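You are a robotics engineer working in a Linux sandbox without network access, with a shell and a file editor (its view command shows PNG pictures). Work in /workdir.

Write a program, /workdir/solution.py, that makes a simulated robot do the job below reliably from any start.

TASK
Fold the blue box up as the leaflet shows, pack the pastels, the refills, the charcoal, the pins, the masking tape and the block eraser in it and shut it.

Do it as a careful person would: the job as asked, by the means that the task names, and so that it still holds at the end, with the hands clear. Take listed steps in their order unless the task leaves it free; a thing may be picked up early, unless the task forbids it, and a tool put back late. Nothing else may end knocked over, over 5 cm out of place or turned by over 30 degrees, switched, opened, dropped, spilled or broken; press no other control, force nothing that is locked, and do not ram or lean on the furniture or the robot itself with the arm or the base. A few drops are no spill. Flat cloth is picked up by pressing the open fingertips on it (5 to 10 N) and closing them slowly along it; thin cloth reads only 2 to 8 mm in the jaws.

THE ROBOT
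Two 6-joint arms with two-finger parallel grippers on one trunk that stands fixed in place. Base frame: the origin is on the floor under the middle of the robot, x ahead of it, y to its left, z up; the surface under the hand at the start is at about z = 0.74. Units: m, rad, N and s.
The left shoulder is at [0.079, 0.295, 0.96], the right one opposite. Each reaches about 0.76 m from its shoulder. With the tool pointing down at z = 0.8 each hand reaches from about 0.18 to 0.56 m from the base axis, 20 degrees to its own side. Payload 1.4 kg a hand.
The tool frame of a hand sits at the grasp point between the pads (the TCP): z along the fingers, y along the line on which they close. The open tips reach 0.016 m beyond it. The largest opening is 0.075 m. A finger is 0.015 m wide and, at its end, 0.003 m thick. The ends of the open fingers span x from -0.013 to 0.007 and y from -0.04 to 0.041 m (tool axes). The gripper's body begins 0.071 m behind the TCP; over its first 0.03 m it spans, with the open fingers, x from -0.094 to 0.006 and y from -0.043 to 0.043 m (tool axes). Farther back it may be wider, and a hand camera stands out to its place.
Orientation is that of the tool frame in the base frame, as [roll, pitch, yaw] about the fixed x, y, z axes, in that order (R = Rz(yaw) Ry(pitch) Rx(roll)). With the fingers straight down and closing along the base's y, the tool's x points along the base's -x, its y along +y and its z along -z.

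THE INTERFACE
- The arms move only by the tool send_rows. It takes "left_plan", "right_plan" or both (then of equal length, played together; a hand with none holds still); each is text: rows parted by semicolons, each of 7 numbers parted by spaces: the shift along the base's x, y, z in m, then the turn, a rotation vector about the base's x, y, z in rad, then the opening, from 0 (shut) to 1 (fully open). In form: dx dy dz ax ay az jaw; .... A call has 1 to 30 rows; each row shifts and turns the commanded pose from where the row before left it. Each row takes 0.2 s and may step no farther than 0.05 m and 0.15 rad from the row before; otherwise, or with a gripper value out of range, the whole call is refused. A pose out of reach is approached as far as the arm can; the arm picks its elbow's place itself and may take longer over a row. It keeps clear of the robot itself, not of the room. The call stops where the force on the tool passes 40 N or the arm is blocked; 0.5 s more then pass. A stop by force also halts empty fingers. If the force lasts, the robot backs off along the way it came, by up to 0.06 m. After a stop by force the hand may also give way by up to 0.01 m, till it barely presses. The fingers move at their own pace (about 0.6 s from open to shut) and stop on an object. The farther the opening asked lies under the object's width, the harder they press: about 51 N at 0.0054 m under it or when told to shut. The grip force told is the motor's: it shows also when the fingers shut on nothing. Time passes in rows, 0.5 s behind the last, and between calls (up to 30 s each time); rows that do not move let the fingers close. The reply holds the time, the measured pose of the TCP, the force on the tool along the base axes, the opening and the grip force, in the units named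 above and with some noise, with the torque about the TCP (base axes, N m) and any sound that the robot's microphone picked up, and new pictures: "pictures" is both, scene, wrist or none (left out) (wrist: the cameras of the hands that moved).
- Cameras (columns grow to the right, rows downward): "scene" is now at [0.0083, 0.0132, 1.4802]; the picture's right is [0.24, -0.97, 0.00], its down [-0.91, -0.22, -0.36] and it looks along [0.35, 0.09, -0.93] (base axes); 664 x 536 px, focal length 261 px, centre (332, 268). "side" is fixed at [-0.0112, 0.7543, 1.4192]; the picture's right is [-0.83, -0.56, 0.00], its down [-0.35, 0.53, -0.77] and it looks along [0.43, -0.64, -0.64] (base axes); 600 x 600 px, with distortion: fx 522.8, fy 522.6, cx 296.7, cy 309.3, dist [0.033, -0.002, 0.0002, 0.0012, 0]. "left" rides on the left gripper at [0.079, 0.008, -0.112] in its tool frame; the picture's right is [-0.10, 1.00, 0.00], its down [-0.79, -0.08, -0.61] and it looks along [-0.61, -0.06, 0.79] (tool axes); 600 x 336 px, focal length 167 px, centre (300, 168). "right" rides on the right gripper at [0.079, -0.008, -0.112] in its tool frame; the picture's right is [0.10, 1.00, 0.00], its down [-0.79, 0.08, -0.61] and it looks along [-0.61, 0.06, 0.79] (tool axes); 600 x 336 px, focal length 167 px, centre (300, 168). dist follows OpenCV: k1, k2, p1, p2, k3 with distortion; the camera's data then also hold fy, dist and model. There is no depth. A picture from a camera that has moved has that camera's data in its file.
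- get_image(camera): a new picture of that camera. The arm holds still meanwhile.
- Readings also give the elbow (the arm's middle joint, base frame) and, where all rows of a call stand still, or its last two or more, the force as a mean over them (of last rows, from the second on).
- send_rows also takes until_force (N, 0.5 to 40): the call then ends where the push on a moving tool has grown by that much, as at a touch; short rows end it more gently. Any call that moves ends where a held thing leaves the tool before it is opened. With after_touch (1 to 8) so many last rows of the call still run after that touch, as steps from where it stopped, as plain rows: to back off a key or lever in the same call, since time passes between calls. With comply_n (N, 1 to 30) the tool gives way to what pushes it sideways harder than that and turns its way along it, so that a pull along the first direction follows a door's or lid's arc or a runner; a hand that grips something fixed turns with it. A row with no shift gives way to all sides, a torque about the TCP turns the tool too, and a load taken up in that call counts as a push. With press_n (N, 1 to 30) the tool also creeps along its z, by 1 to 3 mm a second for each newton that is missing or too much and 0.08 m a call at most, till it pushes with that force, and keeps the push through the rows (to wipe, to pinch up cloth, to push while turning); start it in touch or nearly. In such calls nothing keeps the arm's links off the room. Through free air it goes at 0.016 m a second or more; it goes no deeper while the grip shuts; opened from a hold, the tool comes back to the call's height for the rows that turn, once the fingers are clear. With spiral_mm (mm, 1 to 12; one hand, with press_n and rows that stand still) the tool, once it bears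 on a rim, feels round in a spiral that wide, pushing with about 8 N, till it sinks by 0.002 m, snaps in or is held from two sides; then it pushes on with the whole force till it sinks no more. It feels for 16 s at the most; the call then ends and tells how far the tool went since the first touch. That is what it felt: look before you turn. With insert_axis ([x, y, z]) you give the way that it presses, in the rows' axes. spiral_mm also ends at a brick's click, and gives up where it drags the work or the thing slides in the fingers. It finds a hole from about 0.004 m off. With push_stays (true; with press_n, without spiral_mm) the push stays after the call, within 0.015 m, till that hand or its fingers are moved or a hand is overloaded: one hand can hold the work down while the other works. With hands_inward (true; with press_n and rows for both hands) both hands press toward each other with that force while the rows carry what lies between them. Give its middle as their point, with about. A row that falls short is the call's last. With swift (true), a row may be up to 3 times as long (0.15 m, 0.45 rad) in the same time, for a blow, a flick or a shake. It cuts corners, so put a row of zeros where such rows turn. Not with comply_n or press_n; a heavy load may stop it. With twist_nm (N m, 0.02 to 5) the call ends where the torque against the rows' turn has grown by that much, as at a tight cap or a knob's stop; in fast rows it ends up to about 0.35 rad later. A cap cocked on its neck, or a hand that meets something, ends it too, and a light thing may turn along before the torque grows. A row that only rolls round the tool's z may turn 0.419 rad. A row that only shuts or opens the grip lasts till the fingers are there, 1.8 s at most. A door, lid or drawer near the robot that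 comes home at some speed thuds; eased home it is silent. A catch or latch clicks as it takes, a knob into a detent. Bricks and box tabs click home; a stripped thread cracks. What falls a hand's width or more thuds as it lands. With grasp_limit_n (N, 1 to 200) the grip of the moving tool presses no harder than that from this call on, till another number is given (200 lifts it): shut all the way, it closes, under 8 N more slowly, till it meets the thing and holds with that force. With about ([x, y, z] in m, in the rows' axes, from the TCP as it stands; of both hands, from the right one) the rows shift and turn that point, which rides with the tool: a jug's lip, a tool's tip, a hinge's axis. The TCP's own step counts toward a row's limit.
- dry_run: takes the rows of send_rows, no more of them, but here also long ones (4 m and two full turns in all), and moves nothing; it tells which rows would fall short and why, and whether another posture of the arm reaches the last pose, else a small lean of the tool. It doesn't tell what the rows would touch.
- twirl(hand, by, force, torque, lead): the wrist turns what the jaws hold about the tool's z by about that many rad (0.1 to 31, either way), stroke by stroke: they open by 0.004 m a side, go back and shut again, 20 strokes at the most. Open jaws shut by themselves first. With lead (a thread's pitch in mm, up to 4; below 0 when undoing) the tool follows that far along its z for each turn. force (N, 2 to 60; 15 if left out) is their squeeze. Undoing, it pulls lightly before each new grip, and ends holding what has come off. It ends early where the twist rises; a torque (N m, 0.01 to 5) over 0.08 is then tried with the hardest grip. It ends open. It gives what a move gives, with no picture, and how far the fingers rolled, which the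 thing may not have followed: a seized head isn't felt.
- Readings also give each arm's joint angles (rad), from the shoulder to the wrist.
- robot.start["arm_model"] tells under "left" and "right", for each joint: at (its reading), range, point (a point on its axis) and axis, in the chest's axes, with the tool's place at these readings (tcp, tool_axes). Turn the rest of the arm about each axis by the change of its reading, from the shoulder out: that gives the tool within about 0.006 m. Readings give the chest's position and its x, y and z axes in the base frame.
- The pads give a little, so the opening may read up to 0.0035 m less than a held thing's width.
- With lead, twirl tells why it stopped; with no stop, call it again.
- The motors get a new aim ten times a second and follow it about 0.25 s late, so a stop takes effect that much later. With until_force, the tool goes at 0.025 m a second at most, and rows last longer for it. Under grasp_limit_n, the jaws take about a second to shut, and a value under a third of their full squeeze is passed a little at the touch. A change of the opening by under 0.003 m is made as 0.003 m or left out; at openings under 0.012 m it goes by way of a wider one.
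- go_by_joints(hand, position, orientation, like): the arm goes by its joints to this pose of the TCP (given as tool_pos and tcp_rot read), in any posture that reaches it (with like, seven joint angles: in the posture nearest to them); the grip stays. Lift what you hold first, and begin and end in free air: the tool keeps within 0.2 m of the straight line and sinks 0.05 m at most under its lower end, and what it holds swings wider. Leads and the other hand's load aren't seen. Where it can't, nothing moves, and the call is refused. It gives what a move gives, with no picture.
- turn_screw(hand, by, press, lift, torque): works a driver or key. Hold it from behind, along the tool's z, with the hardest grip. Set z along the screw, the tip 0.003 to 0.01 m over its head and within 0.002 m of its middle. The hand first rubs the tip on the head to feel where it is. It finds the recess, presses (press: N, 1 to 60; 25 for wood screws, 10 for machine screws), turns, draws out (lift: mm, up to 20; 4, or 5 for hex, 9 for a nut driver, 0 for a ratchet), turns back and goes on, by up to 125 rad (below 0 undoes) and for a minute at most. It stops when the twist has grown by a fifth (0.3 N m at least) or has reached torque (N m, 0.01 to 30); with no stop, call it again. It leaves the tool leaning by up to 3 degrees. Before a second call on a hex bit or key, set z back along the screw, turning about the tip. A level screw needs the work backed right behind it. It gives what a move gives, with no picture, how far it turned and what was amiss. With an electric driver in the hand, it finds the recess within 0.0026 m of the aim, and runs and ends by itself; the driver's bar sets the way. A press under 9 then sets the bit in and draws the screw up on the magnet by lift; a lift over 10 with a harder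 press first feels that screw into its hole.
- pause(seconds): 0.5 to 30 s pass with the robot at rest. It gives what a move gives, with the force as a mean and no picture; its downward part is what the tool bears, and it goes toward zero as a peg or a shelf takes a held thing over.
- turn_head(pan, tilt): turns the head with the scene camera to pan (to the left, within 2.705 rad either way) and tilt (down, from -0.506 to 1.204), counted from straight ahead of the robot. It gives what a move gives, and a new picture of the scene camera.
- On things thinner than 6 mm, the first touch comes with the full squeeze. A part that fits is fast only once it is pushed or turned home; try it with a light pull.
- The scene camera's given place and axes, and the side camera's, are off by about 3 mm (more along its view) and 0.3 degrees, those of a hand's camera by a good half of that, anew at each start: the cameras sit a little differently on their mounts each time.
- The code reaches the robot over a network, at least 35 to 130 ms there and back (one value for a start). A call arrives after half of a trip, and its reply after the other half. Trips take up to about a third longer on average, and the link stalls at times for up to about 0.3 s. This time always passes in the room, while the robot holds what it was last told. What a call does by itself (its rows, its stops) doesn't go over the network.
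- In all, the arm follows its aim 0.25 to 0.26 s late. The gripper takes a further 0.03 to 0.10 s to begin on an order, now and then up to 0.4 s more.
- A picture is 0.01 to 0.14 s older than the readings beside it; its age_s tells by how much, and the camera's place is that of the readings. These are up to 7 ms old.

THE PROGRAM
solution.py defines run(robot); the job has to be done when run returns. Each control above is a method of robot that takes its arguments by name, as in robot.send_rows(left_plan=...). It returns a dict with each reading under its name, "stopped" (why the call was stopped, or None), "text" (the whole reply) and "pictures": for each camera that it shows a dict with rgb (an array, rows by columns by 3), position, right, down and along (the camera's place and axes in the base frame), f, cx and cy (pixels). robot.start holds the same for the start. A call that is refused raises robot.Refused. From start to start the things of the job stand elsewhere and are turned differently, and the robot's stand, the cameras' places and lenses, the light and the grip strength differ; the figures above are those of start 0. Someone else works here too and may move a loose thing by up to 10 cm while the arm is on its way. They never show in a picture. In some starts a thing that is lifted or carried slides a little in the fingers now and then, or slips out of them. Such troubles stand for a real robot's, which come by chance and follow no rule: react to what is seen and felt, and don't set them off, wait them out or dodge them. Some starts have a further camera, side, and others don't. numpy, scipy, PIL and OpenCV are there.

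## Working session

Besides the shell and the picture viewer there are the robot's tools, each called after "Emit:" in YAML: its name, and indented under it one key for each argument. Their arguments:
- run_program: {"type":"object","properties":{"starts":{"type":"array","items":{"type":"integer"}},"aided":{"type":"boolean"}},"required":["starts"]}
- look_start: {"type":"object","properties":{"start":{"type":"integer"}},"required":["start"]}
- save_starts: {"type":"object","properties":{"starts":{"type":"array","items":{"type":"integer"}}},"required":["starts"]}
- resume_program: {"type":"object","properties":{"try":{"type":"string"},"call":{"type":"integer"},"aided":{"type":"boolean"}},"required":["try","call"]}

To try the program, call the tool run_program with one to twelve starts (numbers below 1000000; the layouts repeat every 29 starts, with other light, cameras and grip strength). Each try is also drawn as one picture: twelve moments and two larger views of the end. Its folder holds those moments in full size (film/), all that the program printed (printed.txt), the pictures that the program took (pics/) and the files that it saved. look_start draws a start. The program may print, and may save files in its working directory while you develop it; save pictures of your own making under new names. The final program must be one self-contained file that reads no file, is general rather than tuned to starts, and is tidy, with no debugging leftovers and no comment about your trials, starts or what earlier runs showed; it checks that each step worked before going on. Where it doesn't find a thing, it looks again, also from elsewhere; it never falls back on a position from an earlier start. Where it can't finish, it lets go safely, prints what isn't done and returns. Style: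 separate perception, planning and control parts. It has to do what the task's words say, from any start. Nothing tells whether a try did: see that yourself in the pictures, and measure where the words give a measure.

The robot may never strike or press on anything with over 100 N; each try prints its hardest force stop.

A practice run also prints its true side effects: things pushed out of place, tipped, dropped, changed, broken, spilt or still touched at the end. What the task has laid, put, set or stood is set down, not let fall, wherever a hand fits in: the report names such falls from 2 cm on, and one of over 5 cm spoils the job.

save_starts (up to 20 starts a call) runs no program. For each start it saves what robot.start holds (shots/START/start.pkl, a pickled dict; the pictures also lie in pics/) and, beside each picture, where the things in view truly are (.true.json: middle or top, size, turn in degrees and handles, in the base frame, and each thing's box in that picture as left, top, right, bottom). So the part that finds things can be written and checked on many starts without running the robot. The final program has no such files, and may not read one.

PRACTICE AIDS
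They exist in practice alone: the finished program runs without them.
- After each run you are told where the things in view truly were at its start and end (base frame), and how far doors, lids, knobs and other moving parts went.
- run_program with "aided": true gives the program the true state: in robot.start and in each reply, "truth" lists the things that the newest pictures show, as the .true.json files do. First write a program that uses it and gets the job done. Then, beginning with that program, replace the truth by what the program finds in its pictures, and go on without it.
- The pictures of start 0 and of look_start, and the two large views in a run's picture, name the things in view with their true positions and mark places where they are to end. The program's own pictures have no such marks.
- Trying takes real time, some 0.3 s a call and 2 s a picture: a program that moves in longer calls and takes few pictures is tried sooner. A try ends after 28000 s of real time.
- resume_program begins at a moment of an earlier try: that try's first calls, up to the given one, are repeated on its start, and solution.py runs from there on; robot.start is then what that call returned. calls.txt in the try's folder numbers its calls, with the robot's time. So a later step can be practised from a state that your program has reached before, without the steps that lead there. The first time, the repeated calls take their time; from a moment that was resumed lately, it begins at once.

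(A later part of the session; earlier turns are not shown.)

```bash
cd /workdir; cat dev/rig.py dev/plan.py dev/base.py
```

```text
import re
PLAY=np.array([1.2,4.8,3.3,14,11.5,10.5])*1e-3
KP=np.array([200,350,250,19,10.5,9.])
TIP=np.array([-0.0015,0,0.0165])
class Stop(Exception): pass
class W:
    """waypoint: pose, jaw (0..1), force (base axes) that the tool point `at` exerts"""
    def __init__(s,G=None,jaw=None,F=(0,0,0),at=TIP): s.G=G; s.jaw=jaw; s.F=np.array(F,float); s.at=np.array(at)
    M=np.zeros(3)
    def wrench(s,G): return np.r_[s.F,np.cross(G[:3,:3]@s.at,s.F)+s.M]
    def but(s,d=(0,0,0),jaw=None,F=None): return W(T(p=np.array(d)/1e3)@s.G,s.jaw if jaw is None else jaw,s.F if F is None else F,s.at)
def way(x): return x if isinstance(x,W) else W(*x) if isinstance(x,tuple) else W(x)
class Arm:
    def __init__(s,kin,h,r):
        s.kin=kin; s.h=h; s.read(r); s.bias=np.zeros(6); s.jaw=min(1,s.gap/0.075); s.rebase()
    def rebase(s): s.qd=s.q.copy(); s.qc=s.q.copy(); s.qm=s.q.copy(); s.qf=s.q.copy(); s.goal=None; s.load=np.zeros(6)
    def read(s,r):
        h=s.h; s.q=s.kin.ik(np.array(r[h+'_tool_pos']),rpy(r[h+'_tcp_rot']),np.array(r[h+'_joint angles'])[JI])[0]
        s.gap=r[h+'_finger_gap']; s.F=np.array(r[h+'_ft_force']); s.Tq=np.array(r[h+'_wrist_torque']); s.grip=r[h+'_grip_force']
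    def row(s,qd,jaw,load=np.zeros(6)):
        d=qd-s.qm; s.qf=np.where(abs(d)>3e-4,qd+s.bias+PLAY*np.clip(d/0.0015,-1,1),s.qf)
        qc=np.clip(s.qf+(s.kin.jac(qd)[2].T@load/KP if load.any() else 0),s.kin.rng[:,0]+0.002,s.kin.rng[:,1]-0.002)
        p0,R0=s.kin.fk(s.qc); p1,R1=s.kin.fk(qc)
        s.qc=qc; s.qd=qd; s.qm=np.clip(s.qm,s.qf-s.bias-PLAY,s.qf-s.bias+PLAY); s.jaw=jaw; s.load=load
        return np.r_[p1-p0,logR(R1@R0.T),jaw]
def lerp(A,B,t): return T(rod(logR(B[:3,:3]@A[:3,:3].T)*t)@A[:3,:3],A[:3,3]+(B[:3,3]-A[:3,3])*t)
class Rig:
    def __init__(s,robot):
        s.r=robot; st=robot.start; s.log=[]; s.n=0; s.t=0; s.kp=[]
        s.kin={h:Kin(st['arm_model'][h],st['chest position'],st['chest axes']) for h in HANDS}
        s.arm={h:Arm(s.kin[h],h,st) for h in HANDS}; s.cal=Cal(s.kin); s.box=None
    def pose(s,h): return s.cal.true(h,s.arm[h].q)
    def aim(s,h): a=s.arm[h]; return s.cal.true(h,a.qd) if a.goal is None else a.goal
    def took(s,r):
        s.n+=1; s.t=r.get('time_s',s.t)
        if 'left_tool_pos' in r:
            for a in s.arm.values(): a.read(r)
        for k,v in r.items():
            if 'sound' in k or 'heard' in k: print('   SOUND',s.n,k,v)
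        return r
    def go(s,left=None,right=None,step=0.035,ang=0.11,hold=0,free=(),again=0,**kw):
        P={h:[way(x) for x in (w if isinstance(w,list) else [w])] for h,w in(('left',left),('right',right)) if w is not None}
        rows={h:[] for h in P}; idx=[]
        for i in range(max(len(w) for w in P.values())):
            seg={}; k=1
            for h,ws in P.items():
                w=ws[min(i,len(ws)-1)]; A=s.aim(h); G=A if w.G is None else w.G; a=s.arm[h]; seg[h]=(A,G,a.jaw,a.jaw if w.jaw is None else w.jaw,a.load,w.wrench(G))
                k=max(k,int(np.ceil(max(np.linalg.norm(G[:3,3]-A[:3,3])/step,np.linalg.norm(logR(G[:3,:3]@A[:3,:3].T))/ang,np.linalg.norm(w.F-a.load[:3])/8)-1e-6)))
            idx+=[i]*k
            for h,(A,G,j0,j1,l0,l1) in seg.items():
                a=s.arm[h]; a.goal=G
                for t in np.arange(1,k+1)/k:
                    q,e=s.cal.joints(h,lerp(A,G,t),a.qd)
                    if e>1e-3: raise RuntimeError('IK short %s %.4f %s'%(h,e,q))
                    rows[h].append(a.row(q,j0+(j1-j0)*t,l0+(l1-l0)*t))
        try: return s.send(rows,hold,free,**kw)
        except Stop as e:
            if 'left the tool' not in str(e) or again>3: raise
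            i=idx[min(s.row,len(idx)-1)]; return s.go(**{h:w[min(i,len(w)-1):] for h,w in P.items()},step=step,ang=ang,hold=hold,free=free,again=again+1,**kw)
    def send(s,rows,hold=0,free=(),**kw):
        for h in rows: rows[h]+=[np.r_[np.zeros(6),s.arm[h].jaw]]*hold
        R2={h:[] for h in rows}
        for rr in zip(*rows.values()):
            k=int(np.ceil(max(max(np.linalg.norm(r[:3])/0.0495,np.linalg.norm(r[3:6])/0.149,1e-3) for r in rr)))
            for h,r in zip(rows,rr): R2[h]+=[np.r_[r[:6]/k,r[6]]]*k
        for a in range(0,len(next(iter(R2.values()))),30):
            r=s.took(s.r.send_rows(**{h+'_plan':'; '.join(' '.join('%.5f'%x for x in row) for row in rr[a:a+30]) for h,rr in R2.items()},**kw))
            short=[v for k,v in r.items() if 'out of reach' in k]
            if r['stopped'] or short:
                print('   STOP',s.n,(r['stopped'] or '')[:90],short)
                for h in rows: s.arm[h].rebase()
                m=re.search(r'row (\d+)',r['stopped'] or ''); s.row=a+(int(m.group(1))-1 if m else 0)
                raise Stop(r['stopped'] or short)
        for h in rows:
            a=s.arm[h]; s.kp.append(np.r_[a.qc-a.q,a.kin.jac(a.q)[2].T@np.r_[a.F,a.Tq]])
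            if free is True or h in free: a=s.arm[h]; a.bias+=0.7*(a.qm-a.q); a.qm=a.q.copy()
        return True
    def swing(s,left=None,right=None,step=0.09):
        """joint-space move through free air"""
        W={h:(way(w).G,s.arm[h].jaw if way(w).jaw is None else way(w).jaw) for h,w in(('left',left),('right',right)) if w is not None}; Q={}
        for h,(G,j) in W.items():
            Q[h],e=s.cal.joints(h,G,s.kin[h].seed(G)); s.arm[h].goal=G
            if e>1e-3: raise RuntimeError('IK short swing %s %.4f %s'%(h,e,Q[h]))
        k=max(1,int(np.ceil(max(abs(Q[h]-s.arm[h].qd).max() for h in W)/step))); rows={}
        for h in W: a=s.arm[h]; q0=a.qd.copy(); rows[h]=[a.row(q0+(Q[h]-q0)*t,W[h][1]) for t in np.arange(1,k+1)/k]
        return s.send(rows,2)
    def err(s,h): A=s.aim(h); P=s.pose(h); return app(P,TIP)-app(A,TIP)
    def settle(s,*hs,tol=0.0012,n=3):
        for h in hs: a=s.arm[h]; a.bias+=0.7*(a.qm-a.q); a.qm=a.q.copy()
        for _ in range(n):
            bad=[h for h in hs if np.linalg.norm(s.err(h))>tol]
            if not bad: break
            s.go(**{h:s.aim(h) for h in bad},hold=1,free=True)
    def shoot(s,cams,loose=1):
        out=[]
        for n in cams:
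            r=s.took(s.r.get_image(camera=n)); s.truth={t['name']:t for t in r.get('truth',[])}
            out.append(s.cal.view(n,r['pictures'][n],s.arm[n].q if n in HANDS else None,loose))
        return out
    def see(s,cams,tag='',loose=1,**kw):
        V=s.shoot(cams,loose); pre=(s.box.B.copy(),dict(s.box.ang),s.cal.mu.copy(),s.cal.P.copy()); fit_box(s.cal,V,s.box,**kw)
        tag!='cal' and print('#%d'%s.n,tag,s.box.text(),' '.join('%s%d/%d'%(v['name'][0],v['n'],v['all']) for v in V))
        s.log.append(dict(n=s.n,tag=tag,V=[{k:(x if k!='c' else {a:b for a,b in x.items() if a[0]!='_'}) for k,x in v.items()} for v in V],pre=pre,B=s.box.B,ang=dict(s.box.ang),truth=s.truth,q={h:s.arm[h].q for h in HANDS},gap={h:s.arm[h].gap for h in HANDS}))
        return V
    def snap(s,cams,tag=''):
        V=s.shoot(cams); print('#%d'%s.n,tag,'TRUTH',' '.join('%s=%.0f'%(k[9:],t['now']) for k,t in s.truth.items() if 'now' in t and abs(t['now'])>0.7),s.truth.get('blue box',{}).get('centre'),s.truth.get('blue box',{}).get('yaw'),s.truth.get('blue box',{}).get('tilt'))
        s.log.append(dict(n=s.n,tag=tag,V=V,B=s.box.B,ang=dict(s.box.ang),truth=s.truth,q={h:s.arm[h].q for h in HANDS},gap={h:s.arm[h].gap for h in HANDS}))
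    def show(s,tag,*hs):
        for h in hs or HANDS:
            a=s.arm[h]; Bi=inv(s.box.B); print('#%d'%s.n,tag,h[0],'tip',np.round(app(Bi@s.pose(h),TIP)*1e3,1),'err',np.round(Bi[:3,:3]@s.err(h)*1e3,1),'F',np.round(Bi[:3,:3]@a.F,1),'gap %.1f grip %.0f'%(a.gap*1e3,a.grip))
    def mark(s,name):
        r,l=s.r,s.log; s.r=None; s.log=[]; pickle.dump(dumpable(s),open('state_%s.pkl'%name,'wb')); s.r,s.log=r,l; print('MARK',name,'call',s.n,'t %.0f'%s.t)
    def save(s): pickle.dump(s.log,open('log.pkl','wb'))
def dumpable(o):
    if type(o).__name__ in('Rig','Arm','Kin','Cal','Box','W'): return ('@',type(o).__name__,dumpable(o.__dict__))
    if isinstance(o,dict): return {k:dumpable(v) for k,v in o.items()}
    if isinstance(o,list): return [dumpable(v) for v in o]
    return o
def revive(o):
    if isinstance(o,tuple) and len(o)==3 and isinstance(o[0],str) and o[0]=='@':
        x=object.__new__(globals()[o[1]]); x.__dict__.update(revive(o[2])); return x
    if isinstance(o,dict): return {k:revive(v) for k,v in o.items()}
    if isinstance(o,list): return [revive(v) for v in o]
    return o
def resume(robot,path):
    g=revive(pickle.load(open(path,'rb'))); g.r=robot; return g
def _seed(s,G):
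    w=app(G,[-0.044,0,-0.167])-s.pt[0]; az=np.arctan2(w[1],w[0]); a0=np.arctan2(*(s.pt[3]-s.pt[0])[1::-1])
    return np.array([s.at[0]+(az-a0)*s.ax[0][2],0.7,1.5,0.6,1.57,0.])
Kin.seed=_seed
SGN={'left':1,'right':-1}
def hand(p,yaw=0,tilt=0,roll=0,spin=0,at=TIP):
    """fingers lean by tilt toward heading yaw; at = tool point put on p (mm)"""
    R=Rz(yaw*D)@Ry(-tilt*D)@Rx(roll*D)@Rz(spin*D)@DOWN; return T(R,np.array(p)/1e3-R@at)
PARK={h:T(DOWN,[0.25,0.45*SGN[h],1.0]) for h in HANDS}
def begin(robot):
    g=Rig(robot)
    g.swing(**{h:(PARK[h],1) for h in HANDS}); g.took(robot.turn_head(pan=0,tilt=1.1))
    v=g.shoot(['scene'])[0]; sc,x,y,yaw=find_blank(v); g.box=Box(x,y,yaw); g.see(['scene'],'blank %.2f'%sc)
    for k,(u,v,z,tilt,spin) in enumerate([(-20,110,120,15,0),(-60,90,80,30,40),(10,120,70,20,-35)]):
        G={}
        for h in HANDS:
            p=app(g.box.B,np.array([u,40+v*SGN[h]*1.2,z])/1e3); az=np.arctan2(p[1]-0.3*SGN[h],p[0]-0.06)/D
            G[h]=hand(p*1e3,az,tilt,0,-spin*SGN[h])
        g.swing(**G); g.see(['left','right'],'cal',move=1e-4,reaches=(25,15,8,4,2) if k==0 else (8,4,2))
    return g
SEEN={}
def dbg(g,tag,hs,cams=('side',),pt=None):
    V=g.shoot(cams); Bi=inv(g.box.B); tr=g.truth; o='#%d %s'%(g.n,tag)
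    for h in hs:
        a=g.arm[h]; P=Bi@g.pose(h); o+=' |%s '%h[0]+' '.join('%.0f,%.0f,%.1f'%tuple(app(P,[-.0015,s*a.gap/2,.0165])*1e3) for s in((1,-1) if a.gap>0.002 else (0,)))+' F%.0f,%.0f,%.0f'%tuple(Bi[:3,:3]@a.F)+' g%.1f/%.0f'%(a.gap*1e3,a.grip)
    b=tr.get('blue box')
    if b: o+=' |box %.0f,%.0f,%.0f y%.0f t%.0f'%(*np.array(b['centre'])*1e3,b['yaw'],b.get('tilt',0))
    print(o,' '.join('%s=%.0f'%(k[9:].replace(' ','_'),t['now']) for k,t in tr.items() if 'now' in t and abs(t['now']-SEEN.get(k,0))>0.9)); SEEN.update({k:t['now'] for k,t in tr.items() if 'now' in t and abs(t['now']-SEEN.get(k,0))>0.9})
    g.log.append(dict(n=g.n,tag=tag,V=V,B=g.box.B,ang=dict(g.box.ang),truth=tr,q={h:g.arm[h].q for h in HANDS},gap={h:g.arm[h].gap for h in HANDS}))
def pt(g,p,yaw=0,tilt=0,roll=0,jaw=0,F=(0,0,0),at=TIP,B=None):
    B=g.box.B if B is None else B
    return W(B@hand(p,yaw,tilt,roll,at=np.array(at)),jaw,B[:3,:3]@np.array(F,float),at)
def where(g,h,at=TIP): return app(inv(g.box.B)@g.pose(h),at)*1e3
def azim(g,h,p,B=None):
    B=g.box.B if B is None else B; x=app(B,np.array(p)/1e3)
    return (np.arctan2(x[1]-0.3*SGN[h],x[0]-0.06)-np.arctan2(B[1,0],B[0,0]))/D
CO=np.array([0.006,0,0.0165])
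def drag(g,B2):
    for it in range(3):
        B=g.box.B; d=inv(B2)@B
        if np.linalg.norm(d[:2,3])<0.006 and abs(d[1,0])<0.025: break
        spots={'left':[-50,225],'right':[-50,-100]}
        P=lambda B,z,F:{h:pt(g,spots[h]+[z],azim(g,h,spots[h]+[0],B),10,0,0.2,F(h),CO,B) for h in HANDS}; Z=lambda h:(0,0,0)
        pull=lambda h:np.r_[3.5*unit(app(inv(B)@B2,np.r_[spots[h],0]/1e3)-np.r_[spots[h],0]/1e3)[:2],-6]
        (g.go if it else g.swing)(**P(B,25,Z)); g.go(**P(B,8,Z),hold=1); g.settle(*HANDS,n=1); g.go(**P(B,2.8,lambda h:(0,0,-6)),step=0.004)
        g.go(**{h:[P(lerp(B,B2,t),2.8,pull)[h] for t in(0.02,0.5,1)]+[P(B2,2.8,lambda h:(0,0,-6))[h],P(B2,15,Z)[h]] for h in HANDS},step=0.012)
        g.go(**P(B2,70,Z),hold=1); g.box.B=B2; g.see(['scene'],'cal',move=0.02,reaches=(30,16,8,4),learn=False); g.see(['left','right'],'drag',move=0.005,reaches=(8,4,2))
def tru(g,name): return g.truth.get('blue box '+name,{}).get('now',-99) if hasattr(g,'truth') else 99
OTHER={'left':'right','right':'left'}
BALLS=np.array([[-7,-23,-5,13],[1,6,2,6],[-4,7,-51,8],[-5,15,-26,14],[-76,50,-66,4],[-76,-50,-66,4],[-5,40,-68,10],[-6,-44,-60,11],[-63,4,-93,26],[-40,-7,-135,32],[80,6,-119,9],[29,-5,-121,8],[-52,5,-184,36]],float)
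LINKS=np.array([[0,0,1,0,0,0],[0,0,0,1,0,0],[0,0,.33,.67,0,0],[0,0,.67,.33,0,0],[0,0,0,0,1,0],[0,0,0,.5,.5,0]]); RADII=np.r_[BALLS[:,3],53,50,39,44,47,50]
def grid(x,y,z): return np.array(np.meshgrid(x,y,z),float).reshape(3,-1).T
BODY=np.r_[grid(np.linspace(-94,6,6),np.linspace(-43,43,5),[-71,-101]),grid([30,60,80,98],[-22,0,22],[-100,-135]),grid([-79,-44,-9],[-35,0,35],[-130,-165])]
def fingers(jaw): return np.array([[x,s*(37.5*jaw+y),16.5-t] for t in(8,20,32,44,58,72) for x in(-9-0.45*t,-1.5,6) for y in(0,3+0.28*t) for s in(1,-1)])
def balls_at(kin,q,jaw):
    p,R,P,_=kin.fk(q,True); L=BALLS[:,:3].copy(); L[:4,1]+=37.5*jaw*np.array([1,-1,1,-1])
    return np.r_[L@R.T+p*1e3,LINKS@P*1e3]
def apart(A,Bs): return (np.linalg.norm(A[:,None]-np.asarray(Bs)[:,None],axis=-1)-RADII-RADII[:,None]).min()
def off_body(C): return (np.linalg.norm(np.maximum(np.c_[C[:,0]-170,C[:,2]-868],0),axis=1)-RADII).min()
def slack(kin,q): m=np.minimum(q-kin.rng[:,0],kin.rng[:,1]-q); return min(m.min(),q[2]-0.55)
def reach(g,h,G):
    k=g.kin[h]; q,e=k.ik(G[:3,3],G[:3,:3],k.seed(G),40)
    return q if e<5e-4 and slack(k,q)>0.04 else None
def slabs(states):
    S=[]
    for a in states:
        F=frames(a)
        for n,(_,_,_,poly) in PANELS.items():
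            if F[n][2,2]<0.98 or F[n][2,3]>0.004 or n=="flap": M=inv(F[n]); S.append((M[:3,:3],M[:3,3]*1e3,np.r_[np.min(poly,0),0],np.r_[np.max(poly,0),2.8]))
    return [np.array(x) for x in zip(*S)]
def off_card(P,S,r=0):
    R,t,lo,hi=S; Q=np.einsum('nij,pj->npi',R,P)+t[:,None]
    return (np.linalg.norm(np.maximum(lo[:,None]-Q,Q-hi[:,None]).clip(0),axis=2)-r).min()
def holder(g,h,work,states,spots,F=20,jaw=0.2):
    """best pose for hand h pressing on one of the spots while the other hand runs through work"""
    o=OTHER[h]; Q=[reach(g,o,w.G) for w in work]
    if any(q is None for q in Q): return -99,None
    Bs=[balls_at(g.kin[o],q,w.jaw) for q,w in zip(Q,work)]; S=slabs(states); best=(-99,None); own=min(off_body(b) for b in Bs); Bi=inv(g.box.B); pts=np.r_[BODY,fingers(0.2)]
    for rank,p in enumerate(spots):
        az=azim(g,h,[*p,0][:3])
        for yaw in az+np.arange(-75,76,25):
            for tilt in(0,12,22,32,42):
                w=pt(g,[*p,2.8][:3],yaw,tilt,0,jaw,(0,0,-F),CO); q=reach(g,h,w.G)
                if q is None or reach(g,h,w.but((0,0,65)).G) is None: continue
                A=balls_at(g.kin[h],q,0.2); sc=min(apart(A,Bs),own+8,off_body(A)+8,30)-0.05*tilt-0.02*abs(yaw-az)-0.5*rank
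                if sc>best[0]:
                    P=app(Bi@w.G,pts/1e3)*1e3; sc+=2*min(0,min(off_card(P,S),off_card(app(Bi,A[8:]/1e3)*1e3,S,RADII[8:]))-8)
                    if sc>best[0]: best=(sc,w,p,round(yaw),tilt)
    return best
def transit(g,h,w):
    """joint move to w, by way of the parking pose when the other arm is in the way"""
    o=OTHER[h]; B=[balls_at(g.kin[o],g.arm[o].qd,g.arm[o].jaw)]; q0=g.arm[h].qd; q1=reach(g,h,w.G)
    if q1 is None or min(apart(balls_at(g.kin[h],q0+(q1-q0)*t,1),B) for t in np.linspace(0.15,0.85,7))<12: g.swing(**{h:(PARK[h],w.jaw)})
    g.swing(**{h:w}); g.settle(h,n=1,tol=0.003)
def grab(g,h,w):
    g.swing(**{h:w.but((0,0,65),F=(0,0,0))}); g.go(**{h:w.but((0,0,7),F=(0,0,0))},hold=1); g.settle(h,n=1); g.go(**{h:w},step=0.004); g.held=[h,w]
def away(g,hs=HANDS):
    g.swing(**{h:(PARK[h],1) for h in hs})
def arrange(g,work,states,spots,F=20,hands=HANDS):
    """choose the working hand and put the other one down; work(h) gives the working poses"""
    sc,w,*info,h=max(((*holder(g,OTHER[h],work(h),states,spots,F),h) for h in hands if work(h)),key=lambda x:x[0])
    print('  arrange',h,'%.0f'%sc,info)
    release(g); grab(g,OTHER[h],w); return h
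def release(g):
    if getattr(g,'held',None): away(g,[OTHER[g.held[0]]]); unhold(g,g.held[0],65); away(g,[g.held[0]]); g.held=None
    else: away(g)
import numpy as np, cv2, pickle, time
from scipy.spatial.transform import Rotation as Rot
from scipy.optimize import least_squares
np.set_printoptions(precision=4, suppress=True, linewidth=200)
D=np.pi/180
def rv(v): return Rot.from_rotvec(v).as_matrix()
def Rx(a): return rv([a,0,0])
def Ry(a): return rv([0,a,0])
def Rz(a): return rv([0,0,a])
def logR(R): return Rot.from_matrix(R).as_rotvec()
def rpy(a): return Rot.from_euler('xyz',a).as_matrix()
DOWN=np.diag([-1.,1,-1])
def unit(v): v=np.asarray(v,float); return v/np.linalg.norm(v)
JI=[0,1,3,4,5,6]
class Kin:
    def __init__(s,m,chest,axes):
        A=np.array(axes).T; c=np.array(chest)
        s.at=np.array(m['at'])[JI]; s.rng=np.array(m['range'])[JI]
        s.pt=np.array(m['point'])[JI]@A.T+c; ax=np.array(m['axis'])[JI]@A.T
        s.ax=ax/np.linalg.norm(ax,axis=1)[:,None]
        s.p=A@np.array(m['tcp'])+c; s.R=Rot.from_matrix(A@np.array(m['tool_axes']).T).as_matrix()
    def fk(s,q,full=False):
        R=np.eye(3); t=np.zeros(3); P=[];A=[]
        for i in range(6):
            P.append(R@s.pt[i]+t); A.append(R@s.ax[i])
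            Ri=cv2.Rodrigues(s.ax[i]*(q[i]-s.at[i]))[0]
            t=R@(s.pt[i]-Ri@s.pt[i])+t; R=R@Ri
        p=R@s.p+t
        return (p,R@s.R,np.array(P),np.array(A)) if full else (p,R@s.R)
    def jac(s,q):
        p,R,P,A=s.fk(q,True)
        return p,R,np.vstack([np.cross(A,p-P).T,A.T])
    def ik(s,p,R,q0=None,n=60):
        q=np.array(s.at if q0 is None else q0,float)
        for i in range(n):
            pp,RR,J=s.jac(q)
            e=np.r_[p-pp,0.2*cv2.Rodrigues(R@RR.T)[0].ravel()]; J[3:]*=0.2
            if np.linalg.norm(e)<2e-5: break
            d=np.linalg.solve(J.T@J+2e-5*np.eye(6),J.T@e)
            q=np.clip(q+d*min(1,0.4/max(abs(d).max(),1e-9)),s.rng[:,0],s.rng[:,1])
        return q,np.linalg.norm(e)
```

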